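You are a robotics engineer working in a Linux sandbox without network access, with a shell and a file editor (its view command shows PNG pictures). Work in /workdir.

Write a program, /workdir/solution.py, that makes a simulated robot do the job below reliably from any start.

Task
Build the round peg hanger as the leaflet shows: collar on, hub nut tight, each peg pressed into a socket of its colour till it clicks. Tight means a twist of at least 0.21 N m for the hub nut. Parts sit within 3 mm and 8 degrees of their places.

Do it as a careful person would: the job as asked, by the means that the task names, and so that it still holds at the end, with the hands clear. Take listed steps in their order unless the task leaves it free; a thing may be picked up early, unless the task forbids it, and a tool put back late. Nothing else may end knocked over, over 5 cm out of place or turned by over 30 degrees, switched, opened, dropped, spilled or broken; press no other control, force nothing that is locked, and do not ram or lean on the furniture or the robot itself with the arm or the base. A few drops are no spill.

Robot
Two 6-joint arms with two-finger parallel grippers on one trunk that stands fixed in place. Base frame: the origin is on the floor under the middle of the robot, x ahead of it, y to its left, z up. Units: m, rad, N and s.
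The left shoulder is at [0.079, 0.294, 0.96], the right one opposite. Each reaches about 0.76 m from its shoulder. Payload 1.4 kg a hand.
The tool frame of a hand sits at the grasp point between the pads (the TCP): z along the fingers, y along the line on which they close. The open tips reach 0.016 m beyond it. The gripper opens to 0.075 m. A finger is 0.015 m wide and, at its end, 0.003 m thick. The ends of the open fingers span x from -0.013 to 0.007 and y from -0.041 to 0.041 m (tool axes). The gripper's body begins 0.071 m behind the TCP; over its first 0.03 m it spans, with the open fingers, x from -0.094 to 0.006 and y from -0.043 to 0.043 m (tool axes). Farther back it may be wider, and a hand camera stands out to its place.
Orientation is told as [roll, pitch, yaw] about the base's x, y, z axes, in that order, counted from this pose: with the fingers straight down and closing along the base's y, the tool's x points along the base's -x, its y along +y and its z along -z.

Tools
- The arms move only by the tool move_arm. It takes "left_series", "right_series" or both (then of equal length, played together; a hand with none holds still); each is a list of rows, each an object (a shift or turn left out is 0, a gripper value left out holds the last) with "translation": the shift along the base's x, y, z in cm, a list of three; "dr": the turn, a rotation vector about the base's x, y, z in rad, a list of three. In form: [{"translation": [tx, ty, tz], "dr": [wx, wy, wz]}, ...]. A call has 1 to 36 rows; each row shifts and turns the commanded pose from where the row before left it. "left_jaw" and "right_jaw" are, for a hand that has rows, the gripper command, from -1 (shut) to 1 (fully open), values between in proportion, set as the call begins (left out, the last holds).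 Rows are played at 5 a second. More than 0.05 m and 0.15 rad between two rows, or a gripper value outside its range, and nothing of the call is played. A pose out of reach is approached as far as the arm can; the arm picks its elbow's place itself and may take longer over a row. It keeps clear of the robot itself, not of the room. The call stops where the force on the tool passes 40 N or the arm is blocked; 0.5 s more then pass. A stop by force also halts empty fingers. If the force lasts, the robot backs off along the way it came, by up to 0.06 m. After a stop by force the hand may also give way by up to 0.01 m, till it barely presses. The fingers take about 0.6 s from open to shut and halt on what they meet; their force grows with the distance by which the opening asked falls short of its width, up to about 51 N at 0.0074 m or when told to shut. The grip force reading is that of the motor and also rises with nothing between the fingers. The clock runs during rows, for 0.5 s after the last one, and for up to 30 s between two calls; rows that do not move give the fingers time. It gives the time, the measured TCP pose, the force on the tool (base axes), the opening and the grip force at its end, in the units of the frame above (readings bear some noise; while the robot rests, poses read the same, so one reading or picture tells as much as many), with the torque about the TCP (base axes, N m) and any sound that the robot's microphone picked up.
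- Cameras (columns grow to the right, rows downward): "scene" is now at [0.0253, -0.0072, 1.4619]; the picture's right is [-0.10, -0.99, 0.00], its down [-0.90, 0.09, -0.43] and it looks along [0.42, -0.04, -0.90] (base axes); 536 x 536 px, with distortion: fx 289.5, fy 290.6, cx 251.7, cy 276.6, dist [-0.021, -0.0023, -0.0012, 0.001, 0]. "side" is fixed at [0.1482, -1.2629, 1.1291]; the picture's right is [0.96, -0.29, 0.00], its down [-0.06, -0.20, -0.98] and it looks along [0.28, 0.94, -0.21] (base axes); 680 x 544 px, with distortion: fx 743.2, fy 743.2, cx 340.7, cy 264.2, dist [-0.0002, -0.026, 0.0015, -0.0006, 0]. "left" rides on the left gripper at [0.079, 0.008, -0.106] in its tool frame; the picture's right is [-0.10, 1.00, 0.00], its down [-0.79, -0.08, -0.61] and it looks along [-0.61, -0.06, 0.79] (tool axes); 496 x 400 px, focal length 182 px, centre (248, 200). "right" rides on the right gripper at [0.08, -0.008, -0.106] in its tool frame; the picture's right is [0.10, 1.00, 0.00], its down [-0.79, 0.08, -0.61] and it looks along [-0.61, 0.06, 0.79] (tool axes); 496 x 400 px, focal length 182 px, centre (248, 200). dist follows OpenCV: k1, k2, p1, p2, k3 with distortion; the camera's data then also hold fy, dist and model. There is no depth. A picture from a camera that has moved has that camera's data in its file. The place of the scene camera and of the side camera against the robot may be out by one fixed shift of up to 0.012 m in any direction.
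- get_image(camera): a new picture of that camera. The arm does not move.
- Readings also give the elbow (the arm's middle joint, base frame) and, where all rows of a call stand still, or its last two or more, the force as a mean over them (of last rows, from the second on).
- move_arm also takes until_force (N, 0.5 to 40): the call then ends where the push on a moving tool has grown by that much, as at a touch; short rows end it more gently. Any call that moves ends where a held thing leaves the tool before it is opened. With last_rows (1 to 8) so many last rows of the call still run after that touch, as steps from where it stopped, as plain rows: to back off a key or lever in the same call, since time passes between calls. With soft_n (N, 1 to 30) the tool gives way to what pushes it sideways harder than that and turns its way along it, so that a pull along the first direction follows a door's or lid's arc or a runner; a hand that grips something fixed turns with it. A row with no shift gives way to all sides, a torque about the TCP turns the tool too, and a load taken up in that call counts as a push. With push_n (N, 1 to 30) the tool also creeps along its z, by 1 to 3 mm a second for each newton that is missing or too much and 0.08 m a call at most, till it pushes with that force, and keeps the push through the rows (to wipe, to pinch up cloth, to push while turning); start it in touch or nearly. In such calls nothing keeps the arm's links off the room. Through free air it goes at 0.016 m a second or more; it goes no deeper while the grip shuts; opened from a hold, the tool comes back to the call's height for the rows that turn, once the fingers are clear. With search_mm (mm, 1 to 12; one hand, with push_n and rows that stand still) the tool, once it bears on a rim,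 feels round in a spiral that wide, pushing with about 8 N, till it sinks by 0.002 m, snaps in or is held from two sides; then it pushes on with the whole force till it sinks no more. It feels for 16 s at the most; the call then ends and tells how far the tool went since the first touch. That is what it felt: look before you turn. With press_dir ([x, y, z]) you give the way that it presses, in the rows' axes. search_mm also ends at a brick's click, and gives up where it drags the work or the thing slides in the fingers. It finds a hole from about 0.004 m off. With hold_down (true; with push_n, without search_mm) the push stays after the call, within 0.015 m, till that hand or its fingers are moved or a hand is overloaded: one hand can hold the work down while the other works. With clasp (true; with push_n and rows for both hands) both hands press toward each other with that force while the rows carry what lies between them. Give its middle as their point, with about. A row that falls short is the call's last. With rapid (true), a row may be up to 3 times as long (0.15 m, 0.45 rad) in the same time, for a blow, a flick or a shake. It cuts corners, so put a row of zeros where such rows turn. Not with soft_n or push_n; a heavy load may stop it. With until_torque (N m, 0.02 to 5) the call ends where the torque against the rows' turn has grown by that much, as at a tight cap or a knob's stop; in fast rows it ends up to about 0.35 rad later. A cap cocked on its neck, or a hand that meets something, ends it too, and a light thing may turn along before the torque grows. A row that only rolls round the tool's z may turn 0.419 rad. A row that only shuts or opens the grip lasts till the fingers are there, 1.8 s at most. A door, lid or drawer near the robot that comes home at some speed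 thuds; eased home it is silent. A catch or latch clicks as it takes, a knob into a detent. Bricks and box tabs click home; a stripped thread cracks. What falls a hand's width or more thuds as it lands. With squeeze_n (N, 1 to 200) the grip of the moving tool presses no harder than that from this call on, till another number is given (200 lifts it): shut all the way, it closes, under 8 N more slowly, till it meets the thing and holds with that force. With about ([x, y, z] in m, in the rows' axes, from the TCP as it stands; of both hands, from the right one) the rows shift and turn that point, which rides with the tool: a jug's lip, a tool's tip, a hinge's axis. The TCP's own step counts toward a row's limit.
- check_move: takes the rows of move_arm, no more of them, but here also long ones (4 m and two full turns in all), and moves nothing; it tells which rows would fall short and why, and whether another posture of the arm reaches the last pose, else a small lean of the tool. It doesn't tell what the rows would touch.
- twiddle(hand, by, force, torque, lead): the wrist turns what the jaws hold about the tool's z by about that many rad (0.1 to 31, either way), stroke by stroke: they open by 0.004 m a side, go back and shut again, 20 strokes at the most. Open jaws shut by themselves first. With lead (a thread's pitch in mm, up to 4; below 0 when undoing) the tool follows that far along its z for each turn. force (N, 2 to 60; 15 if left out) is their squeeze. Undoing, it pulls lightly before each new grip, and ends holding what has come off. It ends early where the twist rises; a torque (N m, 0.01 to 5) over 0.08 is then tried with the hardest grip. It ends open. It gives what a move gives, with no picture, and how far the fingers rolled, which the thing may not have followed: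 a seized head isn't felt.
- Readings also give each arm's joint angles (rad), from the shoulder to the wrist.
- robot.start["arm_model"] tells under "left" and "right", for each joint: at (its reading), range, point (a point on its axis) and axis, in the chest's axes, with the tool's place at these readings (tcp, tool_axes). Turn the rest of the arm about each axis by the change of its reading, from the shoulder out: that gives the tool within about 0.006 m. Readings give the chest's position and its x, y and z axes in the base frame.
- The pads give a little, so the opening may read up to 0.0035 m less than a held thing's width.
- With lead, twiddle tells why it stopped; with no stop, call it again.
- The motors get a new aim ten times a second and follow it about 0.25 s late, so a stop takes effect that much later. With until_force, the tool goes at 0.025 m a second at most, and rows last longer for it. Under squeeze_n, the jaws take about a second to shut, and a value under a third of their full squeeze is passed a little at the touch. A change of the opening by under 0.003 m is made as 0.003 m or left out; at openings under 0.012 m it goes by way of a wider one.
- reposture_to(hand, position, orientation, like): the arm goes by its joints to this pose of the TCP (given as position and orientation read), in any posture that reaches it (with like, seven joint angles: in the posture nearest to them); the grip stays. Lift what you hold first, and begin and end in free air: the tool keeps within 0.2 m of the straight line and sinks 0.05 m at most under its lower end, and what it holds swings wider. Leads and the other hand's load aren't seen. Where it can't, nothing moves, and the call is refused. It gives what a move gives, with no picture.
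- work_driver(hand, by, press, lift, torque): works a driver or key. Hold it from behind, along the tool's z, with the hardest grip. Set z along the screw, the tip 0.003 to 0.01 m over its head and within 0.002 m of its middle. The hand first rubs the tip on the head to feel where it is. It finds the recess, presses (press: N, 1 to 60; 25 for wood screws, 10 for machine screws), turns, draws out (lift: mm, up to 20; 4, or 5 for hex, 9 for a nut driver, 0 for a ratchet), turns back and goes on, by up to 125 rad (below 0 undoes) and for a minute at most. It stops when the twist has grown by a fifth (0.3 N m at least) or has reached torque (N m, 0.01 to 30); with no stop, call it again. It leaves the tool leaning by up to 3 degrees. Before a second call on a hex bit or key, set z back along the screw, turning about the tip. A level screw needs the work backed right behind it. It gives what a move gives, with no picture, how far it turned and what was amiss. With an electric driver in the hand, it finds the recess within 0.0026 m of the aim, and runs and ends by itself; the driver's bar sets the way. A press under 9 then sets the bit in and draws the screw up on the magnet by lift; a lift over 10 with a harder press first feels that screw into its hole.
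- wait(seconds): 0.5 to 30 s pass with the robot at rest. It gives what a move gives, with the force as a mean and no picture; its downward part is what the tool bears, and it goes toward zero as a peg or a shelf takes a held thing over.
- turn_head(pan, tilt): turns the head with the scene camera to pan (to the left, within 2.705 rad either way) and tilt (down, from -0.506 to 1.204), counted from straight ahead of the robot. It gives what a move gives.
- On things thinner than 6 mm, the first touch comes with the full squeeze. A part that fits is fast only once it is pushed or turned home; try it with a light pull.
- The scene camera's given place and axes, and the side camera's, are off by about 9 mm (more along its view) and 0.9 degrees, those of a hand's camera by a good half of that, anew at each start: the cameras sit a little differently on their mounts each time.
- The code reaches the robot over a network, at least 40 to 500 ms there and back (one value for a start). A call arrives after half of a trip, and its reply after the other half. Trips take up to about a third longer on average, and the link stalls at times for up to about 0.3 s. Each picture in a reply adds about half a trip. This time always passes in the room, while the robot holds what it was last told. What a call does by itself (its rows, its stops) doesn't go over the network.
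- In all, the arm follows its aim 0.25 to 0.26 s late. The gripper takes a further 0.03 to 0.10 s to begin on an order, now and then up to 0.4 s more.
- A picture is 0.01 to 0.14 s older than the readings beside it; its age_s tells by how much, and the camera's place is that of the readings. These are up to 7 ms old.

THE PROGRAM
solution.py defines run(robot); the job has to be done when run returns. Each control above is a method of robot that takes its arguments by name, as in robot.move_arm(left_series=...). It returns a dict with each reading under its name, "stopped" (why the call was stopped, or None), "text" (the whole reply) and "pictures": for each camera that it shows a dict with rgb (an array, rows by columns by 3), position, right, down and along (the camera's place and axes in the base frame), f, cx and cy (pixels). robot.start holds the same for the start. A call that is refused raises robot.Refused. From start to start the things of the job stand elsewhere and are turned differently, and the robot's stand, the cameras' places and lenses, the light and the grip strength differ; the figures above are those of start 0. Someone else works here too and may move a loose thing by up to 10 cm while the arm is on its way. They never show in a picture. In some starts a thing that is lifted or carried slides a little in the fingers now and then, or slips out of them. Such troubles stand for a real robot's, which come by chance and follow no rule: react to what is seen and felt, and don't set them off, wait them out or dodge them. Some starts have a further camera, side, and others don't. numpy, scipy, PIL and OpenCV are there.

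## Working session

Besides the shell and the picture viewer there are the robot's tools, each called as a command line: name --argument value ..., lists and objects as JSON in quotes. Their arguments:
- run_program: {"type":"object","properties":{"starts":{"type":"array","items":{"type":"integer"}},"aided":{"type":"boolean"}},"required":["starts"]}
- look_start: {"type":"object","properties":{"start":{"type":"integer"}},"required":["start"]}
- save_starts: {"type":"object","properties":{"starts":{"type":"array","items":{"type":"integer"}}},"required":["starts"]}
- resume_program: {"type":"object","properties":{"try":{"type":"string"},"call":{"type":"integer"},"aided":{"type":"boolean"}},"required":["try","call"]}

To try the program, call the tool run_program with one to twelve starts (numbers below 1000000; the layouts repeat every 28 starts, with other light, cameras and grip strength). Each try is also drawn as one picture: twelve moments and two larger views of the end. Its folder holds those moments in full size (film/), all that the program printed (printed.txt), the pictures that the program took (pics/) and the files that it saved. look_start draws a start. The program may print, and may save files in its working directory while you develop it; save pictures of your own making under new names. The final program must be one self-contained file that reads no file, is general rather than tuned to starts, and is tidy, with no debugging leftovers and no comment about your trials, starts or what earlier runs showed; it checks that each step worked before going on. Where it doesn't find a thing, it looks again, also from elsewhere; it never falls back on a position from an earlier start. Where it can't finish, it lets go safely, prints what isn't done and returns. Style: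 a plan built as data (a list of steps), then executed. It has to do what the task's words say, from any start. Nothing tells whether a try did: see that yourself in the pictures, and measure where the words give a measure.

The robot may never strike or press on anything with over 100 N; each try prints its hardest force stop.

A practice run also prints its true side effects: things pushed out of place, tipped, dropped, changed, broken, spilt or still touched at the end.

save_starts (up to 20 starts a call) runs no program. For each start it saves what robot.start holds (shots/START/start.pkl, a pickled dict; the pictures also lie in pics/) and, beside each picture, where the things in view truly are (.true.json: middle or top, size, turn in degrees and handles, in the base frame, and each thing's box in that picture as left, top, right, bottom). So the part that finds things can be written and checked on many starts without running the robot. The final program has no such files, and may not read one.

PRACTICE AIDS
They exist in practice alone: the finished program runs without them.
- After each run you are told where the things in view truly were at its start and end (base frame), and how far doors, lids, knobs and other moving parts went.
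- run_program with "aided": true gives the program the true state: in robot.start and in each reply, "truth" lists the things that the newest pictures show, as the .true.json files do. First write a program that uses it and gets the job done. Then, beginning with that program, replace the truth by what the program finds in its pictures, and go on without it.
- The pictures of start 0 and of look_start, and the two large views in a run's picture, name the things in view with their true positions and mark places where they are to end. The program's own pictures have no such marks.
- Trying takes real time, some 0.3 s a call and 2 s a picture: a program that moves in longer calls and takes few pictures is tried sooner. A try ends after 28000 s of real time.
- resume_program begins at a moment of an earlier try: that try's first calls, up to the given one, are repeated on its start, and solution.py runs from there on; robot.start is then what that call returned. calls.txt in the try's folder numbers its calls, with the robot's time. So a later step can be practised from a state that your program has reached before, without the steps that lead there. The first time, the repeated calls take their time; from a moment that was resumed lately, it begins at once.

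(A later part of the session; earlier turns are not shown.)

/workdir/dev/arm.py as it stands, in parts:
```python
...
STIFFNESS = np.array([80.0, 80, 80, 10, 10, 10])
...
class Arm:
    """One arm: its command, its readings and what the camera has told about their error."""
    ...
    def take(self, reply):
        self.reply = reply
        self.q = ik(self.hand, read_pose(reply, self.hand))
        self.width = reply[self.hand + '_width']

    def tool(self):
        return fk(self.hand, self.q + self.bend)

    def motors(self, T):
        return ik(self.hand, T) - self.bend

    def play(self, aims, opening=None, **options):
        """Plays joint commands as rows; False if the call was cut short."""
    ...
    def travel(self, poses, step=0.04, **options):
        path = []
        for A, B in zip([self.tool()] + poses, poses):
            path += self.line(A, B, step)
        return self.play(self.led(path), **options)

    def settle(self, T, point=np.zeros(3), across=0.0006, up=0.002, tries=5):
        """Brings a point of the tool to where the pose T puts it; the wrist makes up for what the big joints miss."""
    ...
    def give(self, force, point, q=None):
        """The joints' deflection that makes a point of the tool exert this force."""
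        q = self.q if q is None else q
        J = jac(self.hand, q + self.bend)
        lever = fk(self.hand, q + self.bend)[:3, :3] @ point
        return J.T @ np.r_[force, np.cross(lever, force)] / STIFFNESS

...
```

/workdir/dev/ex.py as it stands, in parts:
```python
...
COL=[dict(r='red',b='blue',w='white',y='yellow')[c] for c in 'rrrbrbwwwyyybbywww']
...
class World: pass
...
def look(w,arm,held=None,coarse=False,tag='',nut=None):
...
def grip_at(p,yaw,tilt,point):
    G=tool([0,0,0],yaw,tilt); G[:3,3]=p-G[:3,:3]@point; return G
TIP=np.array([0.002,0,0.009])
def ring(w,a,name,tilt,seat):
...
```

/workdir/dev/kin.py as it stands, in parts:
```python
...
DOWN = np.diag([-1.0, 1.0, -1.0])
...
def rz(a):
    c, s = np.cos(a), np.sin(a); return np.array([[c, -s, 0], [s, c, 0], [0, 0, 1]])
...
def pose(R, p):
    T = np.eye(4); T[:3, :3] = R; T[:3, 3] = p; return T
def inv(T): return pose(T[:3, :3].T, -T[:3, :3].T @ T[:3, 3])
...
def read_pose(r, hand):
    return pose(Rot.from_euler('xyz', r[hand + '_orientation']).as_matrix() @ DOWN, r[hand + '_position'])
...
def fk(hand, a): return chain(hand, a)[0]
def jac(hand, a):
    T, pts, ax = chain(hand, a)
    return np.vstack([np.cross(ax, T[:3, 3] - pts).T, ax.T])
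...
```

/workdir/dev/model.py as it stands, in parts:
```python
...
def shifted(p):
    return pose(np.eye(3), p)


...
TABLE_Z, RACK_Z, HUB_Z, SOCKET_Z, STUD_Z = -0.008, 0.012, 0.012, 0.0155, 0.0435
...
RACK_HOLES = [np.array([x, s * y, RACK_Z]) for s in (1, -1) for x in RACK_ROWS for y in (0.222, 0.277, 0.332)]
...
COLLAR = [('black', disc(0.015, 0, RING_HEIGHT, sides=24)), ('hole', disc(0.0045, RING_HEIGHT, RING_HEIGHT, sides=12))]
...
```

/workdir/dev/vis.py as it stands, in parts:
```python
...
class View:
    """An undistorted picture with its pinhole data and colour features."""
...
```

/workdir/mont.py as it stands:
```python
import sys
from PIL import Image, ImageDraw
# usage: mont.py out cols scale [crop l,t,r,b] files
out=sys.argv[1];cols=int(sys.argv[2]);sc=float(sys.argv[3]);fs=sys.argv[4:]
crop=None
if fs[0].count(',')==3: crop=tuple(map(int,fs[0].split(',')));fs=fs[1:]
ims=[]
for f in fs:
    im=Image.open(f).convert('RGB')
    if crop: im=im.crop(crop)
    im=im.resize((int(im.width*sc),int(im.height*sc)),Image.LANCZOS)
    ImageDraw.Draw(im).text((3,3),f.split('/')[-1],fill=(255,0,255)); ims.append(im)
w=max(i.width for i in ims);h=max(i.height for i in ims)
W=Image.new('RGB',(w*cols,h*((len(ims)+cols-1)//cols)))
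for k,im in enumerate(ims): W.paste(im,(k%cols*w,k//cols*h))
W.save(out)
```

run_program --starts '[18,16]' --aided true

```text
start 18: the program ran to its end; ended at 353 s after 163 calls; force stops 0; side effects: none; picture: runs/011_start18/film.png
truly, at the start (base frame, m): hub collar middle [0.402, 0.071, 0.756], turned 124.0 degrees; hub nut middle [0.346, -0.278, 0.756], turned 25.0 degrees; hanger peg middle [0.315, 0.122, 0.785], turned -90.0 degrees; hanger peg middle [0.315, -0.377, 0.785], turned -90.0 degrees; hanger peg middle [0.395, 0.232, 0.785], turned -90.0 degrees; hanger peg middle [0.315, 0.177, 0.785], turned -90.0 degrees; hanger peg middle [0.315, -0.432, 0.785], turned -90.0 degrees; hanger peg middle [0.395, 0.122, 0.785], turned -90.0 degrees; hanger peg middle [0.315, 0.232, 0.785], turned -90.0 degrees; hanger peg middle [0.315, -0.322, 0.785], turned -90.0 degrees; hanger peg middle [0.395, -0.377, 0.785], turned -90.0 degrees; hanger peg middle [0.395, 0.177, 0.785], turned -90.0 degrees; hanger peg middle [0.395, -0.432, 0.785], turned -90.0 degrees; hanger peg middle [0.395, -0.322, 0.785], turned -90.0 degrees; large hanger peg middle [0.475, 0.122, 0.792], turned -90.0 degrees; large hanger peg middle [0.475, 0.177, 0.792], turned -90.0 degrees
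truly, at the end (base frame, m): hub collar middle [0.39, -0.101, 0.768], turned 69.0 degrees; hub nut middle [0.39, -0.101, 0.784], turned 11.0 degrees; hanger peg middle [0.315, 0.122, 0.785], turned -90.0 degrees; hanger peg middle [0.315, -0.377, 0.785], turned -90.0 degrees; hanger peg middle [0.395, 0.232, 0.785], turned -90.0 degrees; hanger peg middle [0.315, 0.177, 0.785], turned -90.0 degrees; hanger peg middle [0.315, -0.432, 0.785], turned -90.0 degrees; hanger peg middle [0.395, 0.122, 0.785], turned -90.0 degrees; hanger peg middle [0.315, 0.232, 0.785], turned -90.0 degrees; hanger peg middle [0.315, -0.322, 0.785], turned -90.0 degrees; hanger peg middle [0.395, -0.377, 0.785], turned -90.0 degrees; hanger peg middle [0.395, 0.177, 0.785], turned -90.0 degrees; hanger peg middle [0.395, -0.432, 0.785], turned -90.0 degrees; hanger peg middle [0.395, -0.322, 0.785], turned -90.0 degrees; large hanger peg middle [0.475, 0.122, 0.792], turned -90.0 degrees; large hanger peg middle [0.475, 0.177, 0.792], turned -90.0 degrees
 tz -0.33 0.13 [3.3, 1.0, 3.5]
F 3 cmd 0.44 angle 0.488 tz -0.46 0.36 [5.2, 2.0, 2.8]
F 3 cmd 0.41 angle 0.463 tz -0.53 0.31 [0.4, -0.9, 3.0]
F 3 cmd 0.38 angle 0.430 tz -0.52 0.32 [3.0, 1.1, 2.6]
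F 3 cmd 0.35 angle 0.408 tz -0.54 0.4 [-0.2, -2.4, 3.9]
F 3 cmd 0.32 angle 0.362 tz -0.40 0.22 [2.0, -0.7, 2.1]
F 3 cmd 0.29 angle 0.346 tz -0.56 0.35 [3.9, 1.7, 3.6]
F 3 cmd 0.26 angle 0.322 tz -0.63 0.39 [2.6, 0.3, 4.0]
 look tight [95. 87. 39.] moved [ 0.2 -0.9  0.2] wheel [  0.4   0.  -68.1] 
F 15 cmd 0.23 angle 0.296 tz -0.64 0.48 [-1.5, -2.4, 15.5]
F 15 cmd 0.20 angle 0.266 tz -0.65 0.45 [-2.4, -3.3, 14.3]
F 15 cmd 0.17 angle 0.243 tz -0.73 0.51 [1.2, -1.0, 16.0]
F 15 cmd 0.14 angle 0.216 tz -0.77 0.5 [1.1, -0.7, 15.6]
F 15 cmd 0.11 angle 0.190 tz -0.81 0.59 [0.0, -0.6, 14.6]
F 15 cmd 0.08 angle 0.158 tz -0.77 0.57 [1.2, -1.0, 12.8]
F 15 cmd 0.05 angle 0.129 tz -0.78 0.56 [0.8, -1.2, 14.3]
F 15 cmd 0.02 angle 0.091 tz -0.71 0.46 [0.3, -0.9, 14.0]
 look tight [94. 82. 41.] moved [0.9 0.  2. ] wheel [  0.3  -0.4 -70.7] 
F 15 cmd -0.01 angle 0.055 tz -0.64 0.4 [2.2, 0.3, 14.7]
F 15 cmd -0.04 angle 0.020 tz -0.60 0.4 [0.6, 0.6, 14.3]
F 15 cmd -0.07 angle -0.020 tz -0.49 0.33 [1.2, 0.5, 15.0]
F 15 cmd -0.10 angle -0.050 tz -0.49 0.29 [2.5, 0.3, 14.3]
F 15 cmd -0.13 angle -0.077 tz -0.51 0.32 [0.0, 0.0, 14.7]
F 15 cmd -0.16 angle -0.105 tz -0.53 0.29 [2.8, -0.3, 14.0]
F 15 cmd -0.19 angle -0.133 tz -0.55 0.39 [1.3, 0.3, 15.4]
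F 15 cmd -0.22 angle -0.169 tz -0.48 0.42 [1.2, 0.5, 14.5]
 look tight [85. 85. 42.] moved [ 0.5 -1.1  0.1] wheel [  0.6  -0.7 -69.6] 
F 15 cmd -0.25 angle -0.195 tz -0.52 0.39 [1.9, 0.1, 14.1]
F 15 cmd -0.28 angle -0.225 tz -0.53 0.41 [0.5, -1.1, 15.3]
F 15 cmd -0.31 angle -0.251 tz -0.56 0.43 [0.4, -0.9, 13.0]
F 15 cmd -0.34 angle -0.282 tz -0.55 0.41 [-0.7, -1.9, 14.0]
F 15 cmd -0.37 angle -0.310 tz -0.58 0.4 [0.5, -1.2, 14.2]
F 15 cmd -0.40 angle -0.342 tz -0.56 0.33 [-0.4, -1.7, 15.4]
F 15 cmd -0.43 angle -0.372 tz -0.56 0.45 [-1.1, -1.3, 14.4]
F 15 cmd -0.46 angle -0.400 tz -0.58 0.46 [-2.6, -1.5, 15.0]
 look tight [75. 79. 42.] moved [-0.2  0.5  0.2] wheel [  0.4  -0.7 -70.9] 
F 15 cmd -0.49 angle -0.431 tz -0.57 0.48 [-2.2, -4.0, 12.7]
F 15 cmd -0.52 angle -0.451 tz -0.68 0.45 [-2.5, -1.0, 14.1]
F 15 cmd -0.55 angle -0.487 tz -0.61 0.5 [-0.1, -2.1, 14.8]
F 15 cmd -0.58 angle -0.515 tz -0.63 0.46 [-1.6, -1.4, 13.9]
F 15 cmd -0.61 angle -0.541 tz -0.67 0.5 [-1.0, -1.8, 13.9]
F 15 cmd -0.64 angle -0.570 tz -0.67 0.52 [-0.6, -1.5, 13.4]

start 16: the program ran to its end; ended at 351 s after 195 calls; force stops 0; side effects: none; picture: runs/011_start16/film.png
truly, at the start (base frame, m): hub collar middle [0.353, 0.082, 0.756], turned 2.0 degrees; hub nut middle [0.321, -0.27, 0.756], turned 99.0 degrees; hanger peg middle [0.315, 0.122, 0.785], turned -90.0 degrees; hanger peg middle [0.315, -0.377, 0.785], turned -90.0 degrees; hanger peg middle [0.395, 0.232, 0.785], turned -90.0 degrees; hanger peg middle [0.315, 0.177, 0.785], turned -90.0 degrees; hanger peg middle [0.315, -0.432, 0.785], turned -90.0 degrees; hanger peg middle [0.395, 0.122, 0.785], turned -90.0 degrees; hanger peg middle [0.315, 0.232, 0.785], turned -90.0 degrees; hanger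 peg middle [0.315, -0.322, 0.785], turned -90.0 degrees; hanger peg middle [0.395, -0.377, 0.785], turned -90.0 degrees; hanger peg middle [0.395, 0.177, 0.785], turned -90.0 degrees; hanger peg middle [0.395, -0.432, 0.785], turned -90.0 degrees; hanger peg middle [0.395, -0.322, 0.785], turned -90.0 degrees; large hanger peg middle [0.475, 0.122, 0.792], turned -90.0 degrees; large hanger peg middle [0.475, 0.177, 0.792], turned -90.0 degrees
truly, at the end (base frame, m): hub collar middle [0.381, -0.109, 0.768], turned -57.0 degrees; hub nut middle [0.381, -0.109, 0.784], turned 72.0 degrees; hanger peg middle [0.315, 0.122, 0.785], turned -90.0 degrees; hanger peg middle [0.315, -0.377, 0.785], turned -90.0 degrees; hanger peg middle [0.395, 0.232, 0.785], turned -90.0 degrees; hanger peg middle [0.315, 0.177, 0.785], turned -90.0 degrees; hanger peg middle [0.315, -0.432, 0.785], turned -90.0 degrees; hanger peg middle [0.395, 0.122, 0.785], turned -90.0 degrees; hanger peg middle [0.315, 0.232, 0.785], turned -90.0 degrees; hanger peg middle [0.315, -0.322, 0.785], turned -90.0 degrees; hanger peg middle [0.395, -0.377, 0.785], turned -90.0 degrees; hanger peg middle [0.395, 0.177, 0.785], turned -90.0 degrees; hanger peg middle [0.395, -0.432, 0.785], turned -90.0 degrees; hanger peg middle [0.395, -0.322, 0.785], turned -90.0 degrees; large hanger peg middle [0.475, 0.122, 0.792], turned -90.0 degrees; large hanger peg middle [0.475, 0.177, 0.792], turned -90.0 degrees
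gle 0.499 tz -0.27 0.14 [-0.9, -1.1, 1.8]
F 3 cmd 0.44 angle 0.468 tz -0.27 0.17 [-1.3, -1.7, 1.4]
F 3 cmd 0.41 angle 0.438 tz -0.25 0.14 [1.4, -1.5, 2.0]
F 3 cmd 0.38 angle 0.413 tz -0.31 0.16 [1.2, 0.3, 1.3]
F 3 cmd 0.35 angle 0.379 tz -0.31 0.11 [2.4, 0.5, -0.1]
F 3 cmd 0.32 angle 0.372 tz -0.54 0.29 [2.4, 1.4, 2.6]
F 3 cmd 0.29 angle 0.353 tz -0.62 0.41 [0.8, -0.1, 2.2]
F 3 cmd 0.26 angle 0.316 tz -0.56 0.45 [5.0, 1.6, 1.3]
 look tight [85. 21. 50.] moved [ 0.1 -0.   0.1] wheel [-8.9 -0.7 29.2] 
F 15 cmd 0.23 angle 0.289 tz -0.57 0.36 [7.1, 2.3, 12.8]
F 15 cmd 0.20 angle 0.266 tz -0.64 0.41 [2.4, 1.1, 13.4]
F 15 cmd 0.17 angle 0.239 tz -0.67 0.45 [3.5, -0.7, 12.7]
F 15 cmd 0.14 angle 0.208 tz -0.67 0.48 [2.0, -0.1, 13.2]
F 15 cmd 0.11 angle 0.175 tz -0.64 0.43 [1.9, 0.0, 13.8]
F 15 cmd 0.08 angle 0.143 tz -0.62 0.43 [0.9, 0.3, 13.7]
F 15 cmd 0.05 angle 0.114 tz -0.64 0.43 [1.6, -0.6, 13.2]
F 15 cmd 0.02 angle 0.088 tz -0.67 0.49 [1.4, -0.1, 12.9]
 look tight [81. 18. 41.] moved [0.9 0.7 1.8] wheel [-8.7 -1.6 33.3] 
F 15 cmd -0.01 angle 0.063 tz -0.73 0.45 [2.9, 1.2, 14.1]
F 15 cmd -0.04 angle 0.032 tz -0.69 0.48 [3.4, 0.0, 14.4]
F 15 cmd -0.07 angle 0.006 tz -0.74 0.58 [2.8, 0.6, 14.7]
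F 15 cmd -0.10 angle -0.019 tz -0.81 0.57 [3.6, 0.9, 13.6]
F 15 cmd -0.13 angle -0.050 tz -0.79 0.56 [2.9, 0.5, 14.3]
F 15 cmd -0.16 angle -0.076 tz -0.79 0.64 [4.5, 0.0, 14.9]
F 15 cmd -0.19 angle -0.098 tz -0.92 0.67 [1.1, -1.2, 14.0]
F 15 cmd -0.22 angle -0.133 tz -0.88 0.71 [-0.2, -0.5, 14.0]
 look tight [83. 22. 41.] moved [-2.  -3.1 -0.3] wheel [-9.  -5.7 24.5] 
F 15 cmd -0.25 angle -0.162 tz -0.84 0.68 [-3.3, -2.2, 14.3]
F 15 cmd -0.28 angle -0.186 tz -0.90 0.6 [-1.0, -0.3, 14.5]
F 15 cmd -0.31 angle -0.216 tz -0.90 0.68 [-2.1, -1.1, 15.5]
F 15 cmd -0.34 angle -0.246 tz -0.90 0.68 [-1.3, -1.4, 13.5]
F 15 cmd -0.37 angle -0.274 tz -0.92 0.73 [-2.9, -3.7, 13.9]
F 15 cmd -0.40 angle -0.296 tz -1.00 0.69 [-2.5, -1.8, 15.1]
F 15 cmd -0.43 angle -0.334 tz -0.90 0.67 [-0.9, -0.7, 14.8]
F 15 cmd -0.46 angle -0.360 tz -0.95 0.68 [-1.7, -0.2, 14.1]
 look tight [88. 19. 52.] moved [-0.  -1.5  0.1] wheel [-8.9 -8.  -2.7] 
F 15 cmd -0.49 angle -0.393 tz -0.93 0.68 [1.8, 2.2, 13.6]
F 15 cmd -0.52 angle -0.422 tz -0.91 0.76 [1.0, -1.6, 12.7]
F 15 cmd -0.55 angle -0.448 tz -0.97 0.74 [-1.1, -1.3, 13.6]
F 15 cmd -0.58 angle -0.478 tz -0.97 0.73 [0.3, 0.0, 12.2]
F 15 cmd -0.61 angle -0.503 tz -1.01 0.8 [-1.4, -0.6, 14.0]
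F 15 cmd -0.64 angle -0.535 tz -0.98 0.77 [-1.3, -1.6, 13.0]
```

```bash
cd /workdir; grep -v '^F ' runs/011_start18/printed.txt | cut -c1-200 | tail -n +12| head -52; echo; grep -v '^F ' runs/011_start16/printed.txt | cut -c1-150 | tail -n +3 | head -50; ls -l --time-style=full-iso runs/011_start1[68]/printed.txt
```

```text
down 0.0095 [1.6 0.7 9.5] [ 2.8 -2.9 -2.1]
 look down [96. 82. 49.] moved [-1.3 -1.7  2. ] wheel [-0.3 -0.1 -1.9] 
 look hover [85. 84.] moved [-3.4 -3.6 -0.9] wheel [-0.9  0.4  1.7] 
 look at [81. 78.] moved [0.1 1.1 1.3] wheel [-0.6  0.1  0.4] 
width 0.0265
 look over [90. 87. 44.] moved [ 2.5 -7.5  0. ] wheel [-0.4  0.3 -0.1] 
 look close [90. 84. 49.] moved [-0.8 -0.3 -0.5] wheel [-0.4  0.2 -0.5] 
down 0.0395 [-0.8  1.4 40.2] [ 0.8  1.2 -3.3]
down 0.0295 [-0.9  1.6 34.2] [ 0.8  0.9 -5.8]
down 0.0195 [-0.8  1.7 33.1] [  0.7   0.9 -11.4]
 look down [91. 87. 41.] moved [ 0.3 -0.7  2.2] wheel [-1.2  0.3 -0.3] 
stroke 0 [-2.9 -2.6 35.6] angle -1.34 tz -0.16 0.07 0.0265 68.0 98
 look back [96. 84. 70.] moved [ 0.9  1.9 -1.5] wheel [-1.2  0.4 -2.2] nut 35.0
stroke 1 [-2.   1.3 33.4] angle -1.35 tz 0.00 0.08 0.0262 85.9 136
 look back [96. 84. 74.] moved [-0.1 -0.2  0.2] wheel [-0.3  0.5 -3.3] nut 34.4
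stroke 2 [-1.6  0.5 34. ] angle -1.35 tz -0.05 0.11 0.0262 102.4 173
 look back [97. 83. 74.] moved [0.1 0.3 0.2] wheel [-0.5  0.6 -3.3] nut 33.9
stroke 3 [-1.2  0.5 33.4] angle -1.35 tz -0.07 0.12 0.0264 119.9 209
 look back [97. 85. 77.] moved [ 0.1 -0.3 -0.1] wheel [-0.5  0.7 -3.3] nut 33.3
stroke 4 [-1.1  0.7 33.1] angle -1.35 tz -0.05 0.08 0.0267 136.0 242
 look back [99. 84. 78.] moved [-0.   0.6 -0.1] wheel [-0.1  0.8 -3. ] nut 32.8
stroke 5 [-1.   0.3 32.4] angle -1.35 tz -0.03 0.07 0.0269 151.7 276
 look back [98. 83. 80.] moved [ 0.   0.1 -0.2] wheel [-0.4  0.9 -0.2] nut 32.3
stroke 6 [-1.8 -0.1 31.2] angle -1.34 tz -0.12 0.12 0.0265 168.8 313
 look back [97. 85. 77.] moved [-0.1  0.8  0.5] wheel [-1.1  0.8  2.7] nut 31.8
stroke 7 [-1.7  0.7 31.1] angle -1.35 tz -0.06 0.12 0.0262 185.9 355
 look back [98. 84. 77.] moved [ 0.1 -0.2 -0.2] wheel [-1.3  0.7  3.1] nut 31.2
stroke 8 [-2.3  0.9 30. ] angle -1.36 tz 0.02 0.1 0.0262 202.3 393
 look back [99. 82. 84.] moved [ 0.  -0.4  0.1] wheel [-1.1  0.7  1.2] nut 30.7
stroke 9 [-2.  -0.6 30.5] angle -1.36 tz 0.00 0.12 0.0264 218.7 430
 look back [98. 83. 86.] moved [ 0.1  0.9 -0.1] wheel [-1.7  0.6  4.9] nut 30.2
stroke 10 [-1.3 -0.  29.8] angle -1.35 tz 0.01 0.07 0.0265 236.4 473
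 look back [97. 83. 87.] moved [-0.1 -0.3 -0. ] wheel [-1.7  0.5  6.3] nut 29.7
stroke 11 [-1.3 -0.2 28.9] angle -1.35 tz -0.06 0.09 0.0269 252.1 511
 look back [99. 83. 96.] moved [-0.2 -0.1 -0.2] wheel [-1.3  0.3  7. ] nut 29.1
stroke 12 [-2.2 -0.1 29.3] angle -1.35 tz -0.07 0.12 0.0267 270.6 551
 look back [ 98.  81. 100.] moved [0.3 0.6 0.3] wheel [-1.2  0.2 11.2] nut 28.5
stroke 13 [-0.9 -0.1 29.7] angle -1.36 tz 0.02 0.06 0.0264 286.7 589
 look back [ 98.  83. 100.] moved [-0.1 -0.1  0.3] wheel [-0.9  0.1 12.1] nut 28.1
   reply stopped in row 14 (right hand): the torque grew by the amount asked; the commanded pose is now the measured one {'stopped in row 14 (right hand)': 'the torque grew by the amount asked; the co
stroke 14 [ 1.4  3.2 30.7] angle 0.18 tz 0.00 -0.14 0.0258 298.4 614
 look back [92. 85. 77.] moved [-1.3 -0.7 -0.6] wheel [-1.3 -0.1 15.7] nut 27.8
 look tight [95. 87. 39.] moved [ 0.2 -0.9  0.2] wheel [  0.4   0.  -68.1] 
 look tight [94. 82. 41.] moved [0.9 0.  2. ] wheel [  0.3  -0.4 -70.7] 
 look tight [85. 85. 42.] moved [ 0.5 -1.1  0.1] wheel [  0.6  -0.7 -69.6] 
 look tight [75. 79. 42.] moved [-0.2  0.5  0.2] wheel [  0.4  -0.7 -70.9] 

mount right 0.9312977099236641
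 look hover [86. 76.] moved [-0.8 -4.2  3.2] wheel [-0.   0.  -0.1] 
 look at [88. 73.] moved [-0.6 -0.3 -0.8] wheel [-0.   0.1 -0.3] 
width 0.0289
 look over [94. 86. 53.] moved [ 2.4  3.9 -3.5] wheel [ 0.2 -0.2 -1.1] 
 look close [95. 86. 54.] moved [-1.  -0.5 -0.5] wheel [ 0.2 -0.4 -1. ] 
down 0.0395 [ 1.1 -1.2 40.7] [-2.6  4.5 -3.2]
down 0.0295 [ 0.9 -0.6 28.8] [-0.9  2.4 -2.2]
down 0.0195 [ 1.1 -0.9 19.9] [-4.6  7.  -2.9]
down 0.0095 [ 1.3 -1.2 10.7] [-4.1  6.3 -2.9]
 look down [90. 82. 57.] moved [ 0.  -1.   0.5] wheel [-0.1 -0.5 -2.1] 
 look hover [85. 86.] moved [-2.  -1.6  1. ] wheel [-0.5  0.5  0.2] 
 look at [75. 84.] moved [ 0.1  0.7 -0. ] wheel [-0.3  0.3 -0.8] 
width 0.0266
 look over [94. 90. 63.] moved [ 4.6 -5.7  0.6] wheel [0.  0.4 0.4] 
 look close [91. 88. 59.] moved [-0.4 -0.4 -0.7] wheel [0.1 0.3 1. ] 
down 0.0395 [ 0.5  0.4 42.2] [ 2.2  0.4 -4.3]
down 0.0295 [ 0.7 -1.1 34.1] [ 2.5  1.2 -5.6]
down 0.0195 [ 0.9 -1.  33.3] [  2.2   1.  -11.4]
 look down [92. 88. 52.] moved [-0.5  1.   2. ] wheel [-0.7  0.2  0.5] 
stroke 0 [-1.3 -3.7 35.8] angle -1.33 tz -0.24 0.11 0.0266 61.0 90
 look back [97. 89. 72.] moved [ 2.8  1.  -1.3] wheel [-1.   0.2 -2.8] nut 34.8
   reply stopped in row 6 (right hand): the torque grew by the amount asked; the commanded pose is now the measured one {'stopped in row 6 (right hand
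stroke 1 [-0.3 -0.7 33.7] angle 1.26 tz 0.00 -0.06 0.027 71.4 104
 look back [96. 88. 74.] moved [-1.9 -1.8 -1.1] wheel [-1.6  0.2 -3.7] nut 35.0
stroke 2 [-2.2 -2.3 32.2] angle -1.33 tz -0.24 0.12 0.027 85.9 135
 look back [99. 88. 78.] moved [1.8 1.2 0.9] wheel [-1.1  0.2 -6.6] nut 34.2
stroke 3 [-1.2 -1.3 32.2] angle -1.35 tz -0.09 0.08 0.027 102.6 173
 look back [99. 88. 77.] moved [ 0.2  1.1 -0. ] wheel [-3.1  0.2 -6.1] nut 33.6
   reply stopped in row 6 (right hand): the torque grew by the amount asked; the commanded pose is now the measured one {'stopped in row 6 (right hand
stroke 4 [-4.8 -0.1 34.6] angle 1.31 tz 0.00 -0.07 0.027 112.5 185
 look back [97. 90. 75.] moved [-1.5 -1.7 -0.7] wheel [-5.5  0.  -4.1] nut 34.0
stroke 5 [-5.1 -3.2 33.1] angle -1.33 tz -0.28 0.1 0.0266 127.8 218
 look back [96. 88. 79.] moved [1.5 2.2 0.5] wheel [-4.9 -0.1 -7.5] nut 33.2
stroke 6 [-4.9  0.2 30.1] angle -1.35 tz -0.10 0.09 0.0262 143.7 253
 look back [97. 89. 77.] moved [ 0.   0.7 -0.3] wheel [-6.1 -0.2 -6.5] nut 32.7
   reply stopped in row 6 (right hand): the torque grew by the amount asked; the commanded pose is now the measured one {'stopped in row 6 (right hand
stroke 7 [-4.8  1.2 31.8] angle 1.28 tz 0.00 -0.06 0.0266 151.9 265
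 look back [98. 90. 78.] moved [-1.8 -2.6 -0.4] wheel [-5.9 -0.4  0.7] nut 32.8
stroke 8 [-5.8 -3.3 31.3] angle -1.33 tz -0.24 0.09 0.027 166.8 299
 look back [94. 87. 79.] moved [2.1 1.5 0.1] wheel [-5.3 -0.5 -8.6] nut 32.2
stroke 9 [-3.4 -2.4 31.2] angle -1.34 tz -0.20 0.12 0.027 185.0 343
 look back [99. 89. 81.] moved [-0.4  1.1  0.5] wheel [-6.8 -0.5 -5.6] nut 31.6
stroke 10 [-5.6 -1.7 28.5] angle -1.35 tz -0.12 0.14 0.027 201.9 379
 look back [98. 90. 81.] moved [ 0.   1.1 -0.3] wheel [-7.5 -0.5  7.4] nut 31.0
stroke 11 [-4.7 -1.1 29.6] angle -1.34 tz -0.14 0.11 0.027 216.2 411
 look back [97. 88. 94.] moved [-0.3  0.5  0.3] wheel [-7.4 -0.5 12.6] nut 30.5
   reply stopped in row 25 (right hand): the torque grew by the amount asked; the commanded pose is now the measured one {'stopped in row 25 (right ha
stroke 12 [-4.8 -1.2 29.8] angle -1.23 tz 0.00 -0.09 0.0262 233.7 453
 look back [95. 89. 77.] moved [-2.  -0.2 -0.4] wheel [-7.8 -0.6 26.7] nut 30.2
-rw-r--r-- 1 agent agent 7500 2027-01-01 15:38:27.770833201 +0000 runs/011_start16/printed.txt
-rw-r--r-- 1 agent agent 6126 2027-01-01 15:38:19.696243876 +0000 runs/011_start18/printed.txt
```

```bash
cd /workdir
sed -n 108,124p runs/011_start18/calls.txt | tr '\n' ';'
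python3 - <<'E'
import pickle,numpy as np
np.set_printoptions(precision=5,suppress=True)
L=pickle.load(open('/workdir/runs/011_start18/log.pkl','rb'))
print([e[0] for e in L]); e=L[-5]; print(e[4].round(5).tolist()); print(L[-1][3][2].round(5).tolist())
E
cat > dev/e9.py <<'E'
def run(robot):
    w=World(); w.extra=[(COLLAR,np.array([0,0,HUB_Z]))]; w.wheel=np.eye(4); w.W=shifted([0.39,-0.1,0.748]); w.pegs={i:(COL[i],RACK_HOLES[i]) for i in range(18)}
    r0=robot.start
    a=Arm(robot,'right'); pic=robot.get_image(camera='right')['pictures']['right']; v=View(pic)
    a.nominal=inv(v.told)@read_pose(r0,'right'); a.mount=MOUNT; z=0.0278; yaw=np.arctan2(0.2,0.33)
    look(w,a,coarse=True,nut=z)
    G=grip_at([0,0,0.011],0,np.radians(15),TIP); held=['nut',inv(G)]; tip=held[1][:3,3]
    at=lambda y: pose(rz(yaw+y),(w.W@w.wheel)[:3,3]+[0,0,z])@G
    def tz():
        J=jac('right',a.q+a.bend); t=STIFFNESS*(a.aim-a.q); return t[4]*J[5,4]+t[5]*J[5,5]
    def angle():
        R=(a.tool()@held[1])[:3,:3]; return np.arctan2(R[1,0],R[0,0])-yaw
    def truth():
        t={x['name']:x for x in robot.get_image(camera='right')['truth']}; return t['hub nut']['yaw'],t['hub collar']['yaw']
    T=fk('right',a.q); r=robot.reposture_to(hand='right',position=list(T[:3,3]),orientation=list(Rot.from_matrix(T[:3,:3]@DOWN).as_euler('xyz')))
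    a.aim=a.q.copy(); a.take(r); print('repost',(a.q-a.aim)*1000,r['t']-r0['t'])
    for rnd in range(3):
        a.travel([at(0.6)],opening=0.042); look(w,a,nut=z); a.settle(at(0.6),tip,0.001,0.001,3); a.play([a.aim]*4,opening=0); y=0.6
        print('grip',truth(),'%.3f'%angle())
        for i in range(12):
            y-=0.1; q=a.motors(at(y)); a.play([q+a.give(np.array([0,0,-12-5*rnd]),tip,q)])
            print('%.3f tz %.2f'%(angle(),tz()),a.reply['right_ft_torque'][2],a.width,truth() if i%2 else '')
            if 'heard' in a.reply: return
        a.play([a.q]*2); a.play([a.q]*2,opening=0.042); look(w,a,nut=z,coarse=False)
E
```

```text
108 287.9 s move_arm;109 293.0 s move_arm;110 293.3 s get_image;111 298.4 s move_arm;112 299.9 s move_arm;113 301.3 s move_arm;114 301.6 s get_image;115 302.8 s move_arm;116 303.9 s move_arm;117 304.9 s move_arm;118 306.7 s move_arm;119 307.8 s move_arm;120 308.9 s move_arm;121 309.9 s move_arm;122 311.0 s move_arm;123 312.0 s move_arm;124 313.1 s move_arm;['hover', 'at', 'over', 'close', 'down', 'hover', 'at', 'over', 'close', 'down', 'back', 'back', 'back', 'back', 'back', 'back', 'back', 'back', 'back', 'back', 'back', 'back', 'back', 'back', 'back', 'tight', 'tight', 'tight', 'tight']
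[[0.0971, 0.99527, 0.00054, -0.00174], [-0.78724, 0.07714, -0.61181, -0.00065], [-0.60896, 0.05899, 0.79101, 0.14172], [0.0, 0.0, 0.0, 1.0]]
[[-0.95996, -0.00296, -0.28011, 0.00255], [-0.00212, 0.99999, -0.0033, 0.00018], [0.28012, -0.00258, -0.95996, 0.0178], [0.0, 0.0, 0.0, 1.0]]
```

```bash
cd /workdir && (cat dev/kin.py dev/vis.py dev/model.py dev/arm.py dev/ex.py; echo "MOUNT=np.array([[0.0971, 0.99527, 0.00054, -0.00174], [-0.78724, 0.07714, -0.61181, -0.00065], [-0.60896, 0.05899, 0.79101, 0.14172], [0.0, 0.0, 0.0, 1.0]])"; cat dev/e9.py) > solution.py; python3 -c "import solution"
```

```text
(no output)
```

resume_program --try "011_start18" --call 113 --aided true

```text
start 18: the program ran to its end; ended at 383 s after 84 calls; force stops 0; side effects: none; picture: runs/012_start18/film.png
truly, at the start (base frame, m): hub collar middle [0.402, 0.071, 0.756], turned 124.0 degrees; hub nut middle [0.346, -0.278, 0.756], turned 25.0 degrees; hanger peg middle [0.315, 0.122, 0.785], turned -90.0 degrees; hanger peg middle [0.315, -0.377, 0.785], turned -90.0 degrees; hanger peg middle [0.395, 0.232, 0.785], turned -90.0 degrees; hanger peg middle [0.315, 0.177, 0.785], turned -90.0 degrees; hanger peg middle [0.315, -0.432, 0.785], turned -90.0 degrees; hanger peg middle [0.395, 0.122, 0.785], turned -90.0 degrees; hanger peg middle [0.315, 0.232, 0.785], turned -90.0 degrees; hanger peg middle [0.315, -0.322, 0.785], turned -90.0 degrees; hanger peg middle [0.395, -0.377, 0.785], turned -90.0 degrees; hanger peg middle [0.395, 0.177, 0.785], turned -90.0 degrees; hanger peg middle [0.395, -0.432, 0.785], turned -90.0 degrees; hanger peg middle [0.395, -0.322, 0.785], turned -90.0 degrees; large hanger peg middle [0.475, 0.122, 0.792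], turned -90.0 degrees; large hanger peg middle [0.475, 0.177, 0.792], turned -90.0 degrees
truly, at the end (base frame, m): hub collar middle [0.377, -0.102, 0.768], turned 73.0 degrees; hub nut middle [0.377, -0.102, 0.784], turned -11.0 degrees; hanger peg middle [0.315, 0.122, 0.785], turned -90.0 degrees; hanger peg middle [0.315, -0.377, 0.785], turned -90.0 degrees; hanger peg middle [0.395, 0.232, 0.785], turned -90.0 degrees; hanger peg middle [0.315, 0.177, 0.785], turned -90.0 degrees; hanger peg middle [0.315, -0.432, 0.785], turned -90.0 degrees; hanger peg middle [0.395, 0.122, 0.785], turned -90.0 degrees; hanger peg middle [0.315, 0.232, 0.785], turned -90.0 degrees; hanger peg middle [0.315, -0.322, 0.785], turned -90.0 degrees; hanger peg middle [0.395, -0.377, 0.785], turned -90.0 degrees; hanger peg middle [0.395, 0.177, 0.785], turned -90.0 degrees; hanger peg middle [0.395, -0.432, 0.785], turned -90.0 degrees; hanger peg middle [0.395, -0.322, 0.785], turned -90.0 degrees; large hanger peg middle [0.475, 0.122, 0.792], turned -90.0 degrees; large hanger peg middle [0.475, 0.177, 0.792], turned -90.0 degrees
 look  [91. 85. 81.] moved [ -2.1 -10.8  -3.2] wheel [-1.3 -0.2 15.5] nut 27.9
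repost [ 0.7 -0.2 -1.1  1.2 -0.2 -0.6] 2.1999999999999886
 look  [95. 81. 86.] moved [ 0.8 -2.2 -0.1] wheel [-1.4 -0.3 15.5] nut 27.9
grip (56.0, 74.0) 0.602
0.537 tz -0.40 0.36 0.0264 
0.455 tz -0.57 0.5 0.0264 (48.0, 74.0)
0.367 tz -0.67 0.61 0.0264 
0.274 tz -0.75 0.72 0.0264 (39.0, 74.0)
0.173 tz -0.71 0.7 0.0267 
0.061 tz -0.61 0.56 0.0267 (37.0, 74.0)
-0.057 tz -0.40 0.37 0.0265 
-0.149 tz -0.48 0.51 0.0262 (37.0, 74.0)
-0.222 tz -0.76 0.83 0.0262 
-0.316 tz -0.84 0.91 0.0264 (33.0, 74.0)
-0.424 tz -0.74 0.73 0.0265 
-0.543 tz -0.55 0.42 0.0267 (32.0, 74.0)
 look  [80. 83. 78.] moved [-1.8  2.4 -0.2] wheel [-1.3 -1.2 13.6] nut 27.8
 look  [95. 80. 73.] moved [ 1.5 -1.9  0.1] wheel [-1.3 -1.3 14.6] nut 27.8
grip (32.0, 74.0) 0.611
0.565 tz -0.61 0.56 0.0267 
0.461 tz -0.57 0.44 0.0267 (31.0, 74.0)
0.339 tz -0.36 0.26 0.0264 
0.254 tz -0.49 0.45 0.0258 (31.0, 74.0)
0.184 tz -0.79 0.79 0.0262 
0.083 tz -0.78 0.77 0.0264 (31.0, 74.0)
-0.023 tz -0.73 0.54 0.0264 
-0.149 tz -0.48 0.52 0.0257 (31.0, 74.0)
-0.238 tz -0.60 0.62 0.0257 
-0.382 tz -0.18 -0.03 0.0241 (30.0, 74.0)
-0.487 tz -0.15 0.19 0.023 
   reply stopped in row 1 (right hand): the held thing left the tool; the commanded pose is now the measured one {'stopped in row 1 (right hand)': 'the held thing left the tool; the commanded pose is now the measured one'}
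-0.604 tz 0.00 0.0 0.0 (30.0, 74.0)
 look  [78. 84. 64.] moved [-0.7  2.   0.1] wheel [-12.4  -2.2  12.8] nut 27.8
 look  [97. 82. 65.] moved [ 1.6 -3.5 -0.8] wheel [-12.7  -2.2  14.4] nut 27.8
grip (30.0, 74.0) 0.607
0.557 tz -0.43 0.55 0.0267 
0.449 tz -0.35 0.44 0.0269 (30.0, 74.0)
0.335 tz -0.26 0.27 0.0265 
0.247 tz -0.34 0.44 0.0262 (29.0, 74.0)
0.176 tz -0.66 0.67 0.0262 
0.054 tz -0.47 0.38 0.0262 (23.0, 74.0)
-0.052 tz -0.41 0.38 0.0262 
-0.144 tz -0.49 0.45 0.0262 (12.0, 73.0)
-0.249 tz -0.46 0.42 0.0262 
-0.344 tz -0.49 0.47 0.0262 (0.0, 73.0)
-0.439 tz -0.55 0.55 0.0262 
-0.537 tz -0.60 0.54 0.0262 (-11.0, 73.0)
 look  [79. 84. 81.] moved [-1.1  1.4  0.5] wheel [-12.8  -2.3  11.8] nut 27.7
```

```bash
cd /workdir; ls runs/012_start18/pics/*.png | wc -l; grep -l -i "crack\|heard" -r runs/012_start18 runs/011* --include=*.txt --include=*.json; python3 mont.py v/a.png 7 2.8 200,150,300,235 $(ls runs/012_start18/pics/*_right.png | tail -28)
```

```text
29
```

View /workdir/v/a.png

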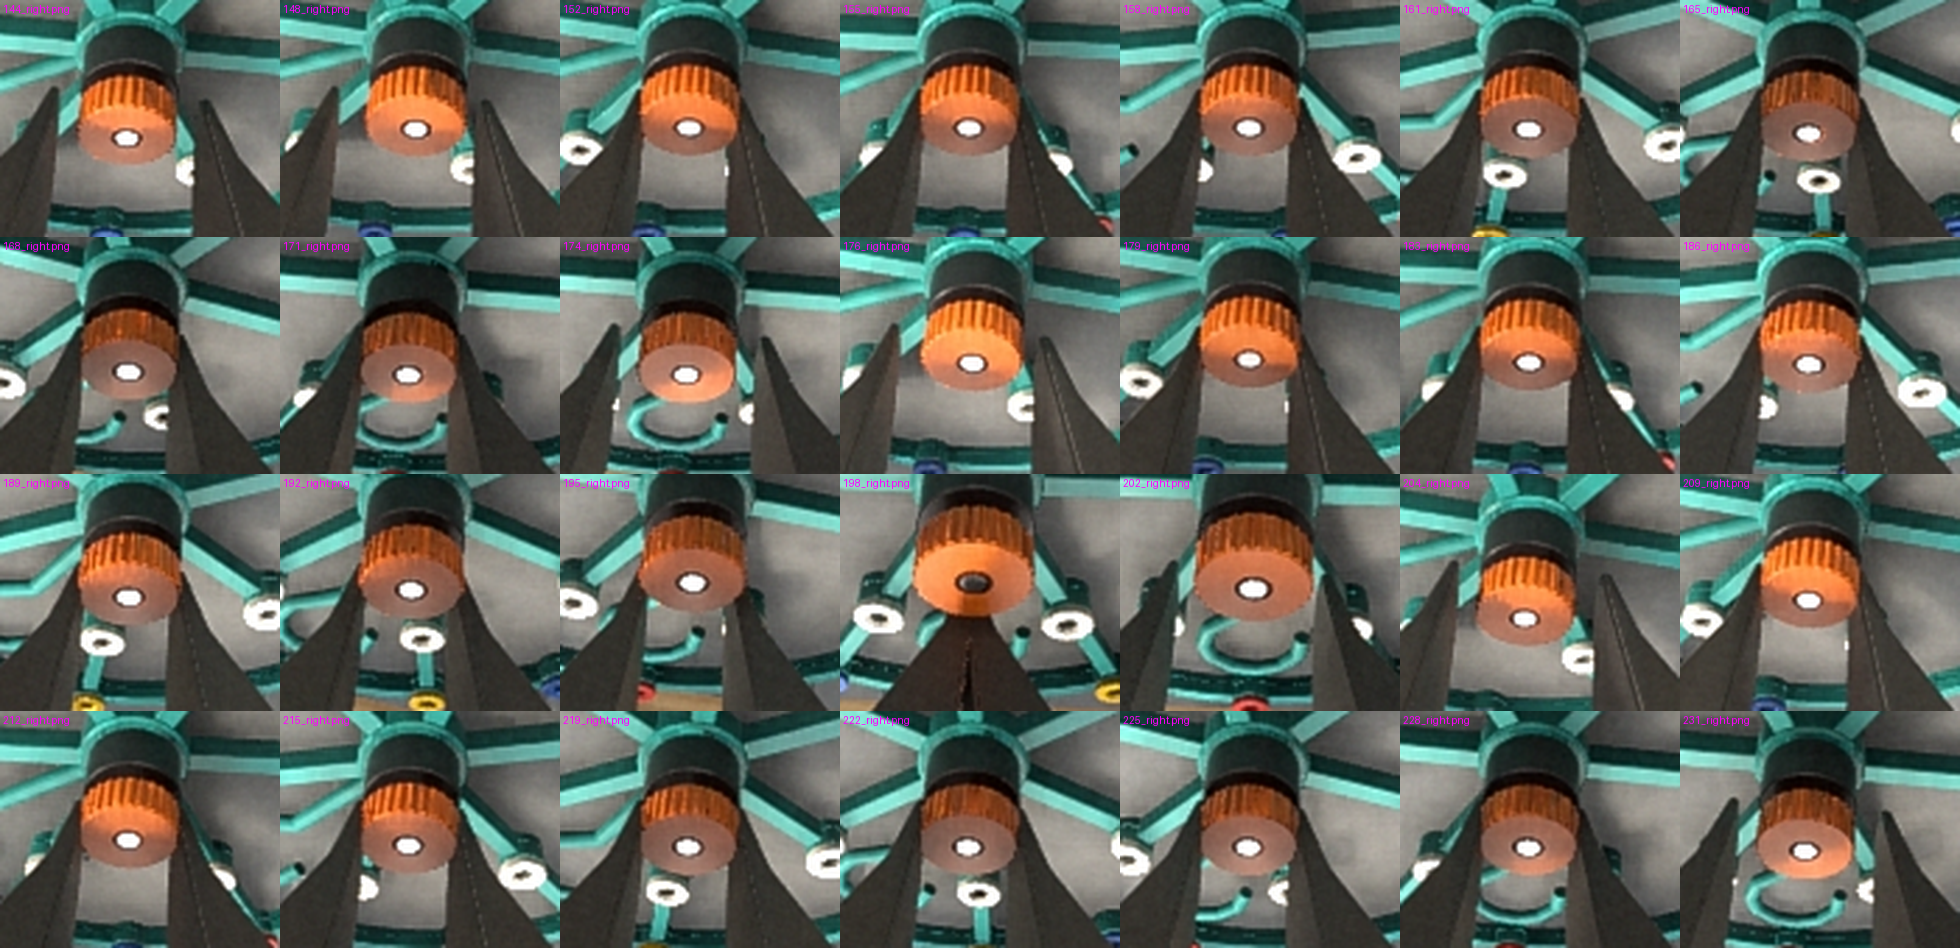

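```bash
cd /workdir
python3 - <<'E'
s=open('/workdir/dev/e9.py').read()
s=s[:s.index("    for rnd in range(3):")].replace("G=grip_at([0,0,0.011],0,np.radians(15),TIP)","G=grip_at([0,0,0.011],0,np.radians(15),np.array([-0.001,0,0.007]))").replace("t={x['name']:x for x in robot.get_image(camera='right')['truth']}; return t['hub nut']['yaw'],t['hub collar']['yaw']","r=robot.get_image(camera='right'); t={x['name']:x for x in r['truth']}; return t['hub nut']['yaw'],r.get('heard','')")
s+='''    a.travel([at(0.3)],opening=0.042); look(w,a,nut=z); a.settle(at(0.3),tip,0.001,0.001,3); a.play([a.aim]*4,opening=0); y=0.3
    def step(d,F,bend=0):
        nonlocal y
        y+=d; q=a.motors(at(y)); J=jac('right',q+a.bend)
        a.play([q+a.give(np.array([0,0,-F]),tip,q)+J[3:].T@(rz(yaw)@[bend,0,0])/STIFFNESS])
        print('F%d b%.1f hand %.1f tz %.2f'%(F,bend,np.degrees(angle()),tz()),a.reply['right_ft_torque'],a.reply['right_wrist_force'],*truth())
    for F,bend,up,down in ((10,0,5,9),(22,0,10,10),(10,0.6,10,10),(10,0,18,0)):
        for i in range(up): step(-0.05,F,bend)
        for i in range(down): step(0.05,F,bend)
    a.play([a.q]*2); a.play([a.q]*2,opening=0.042); look(w,a,nut=z)
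    print('end')
'''
open('/workdir/dev/e9b.py','w').write(s)
E
(cat dev/kin.py dev/vis.py dev/model.py dev/arm.py dev/ex.py; echo "MOUNT=np.array([[0.0971, 0.99527, 0.00054, -0.00174], [-0.78724, 0.07714, -0.61181, -0.00065], [-0.60896, 0.05899, 0.79101, 0.14172], [0.0, 0.0, 0.0, 1.0]])"; cat dev/e9b.py) > solution.py; python3 -c "import solution"
```

```text
(no output)
```

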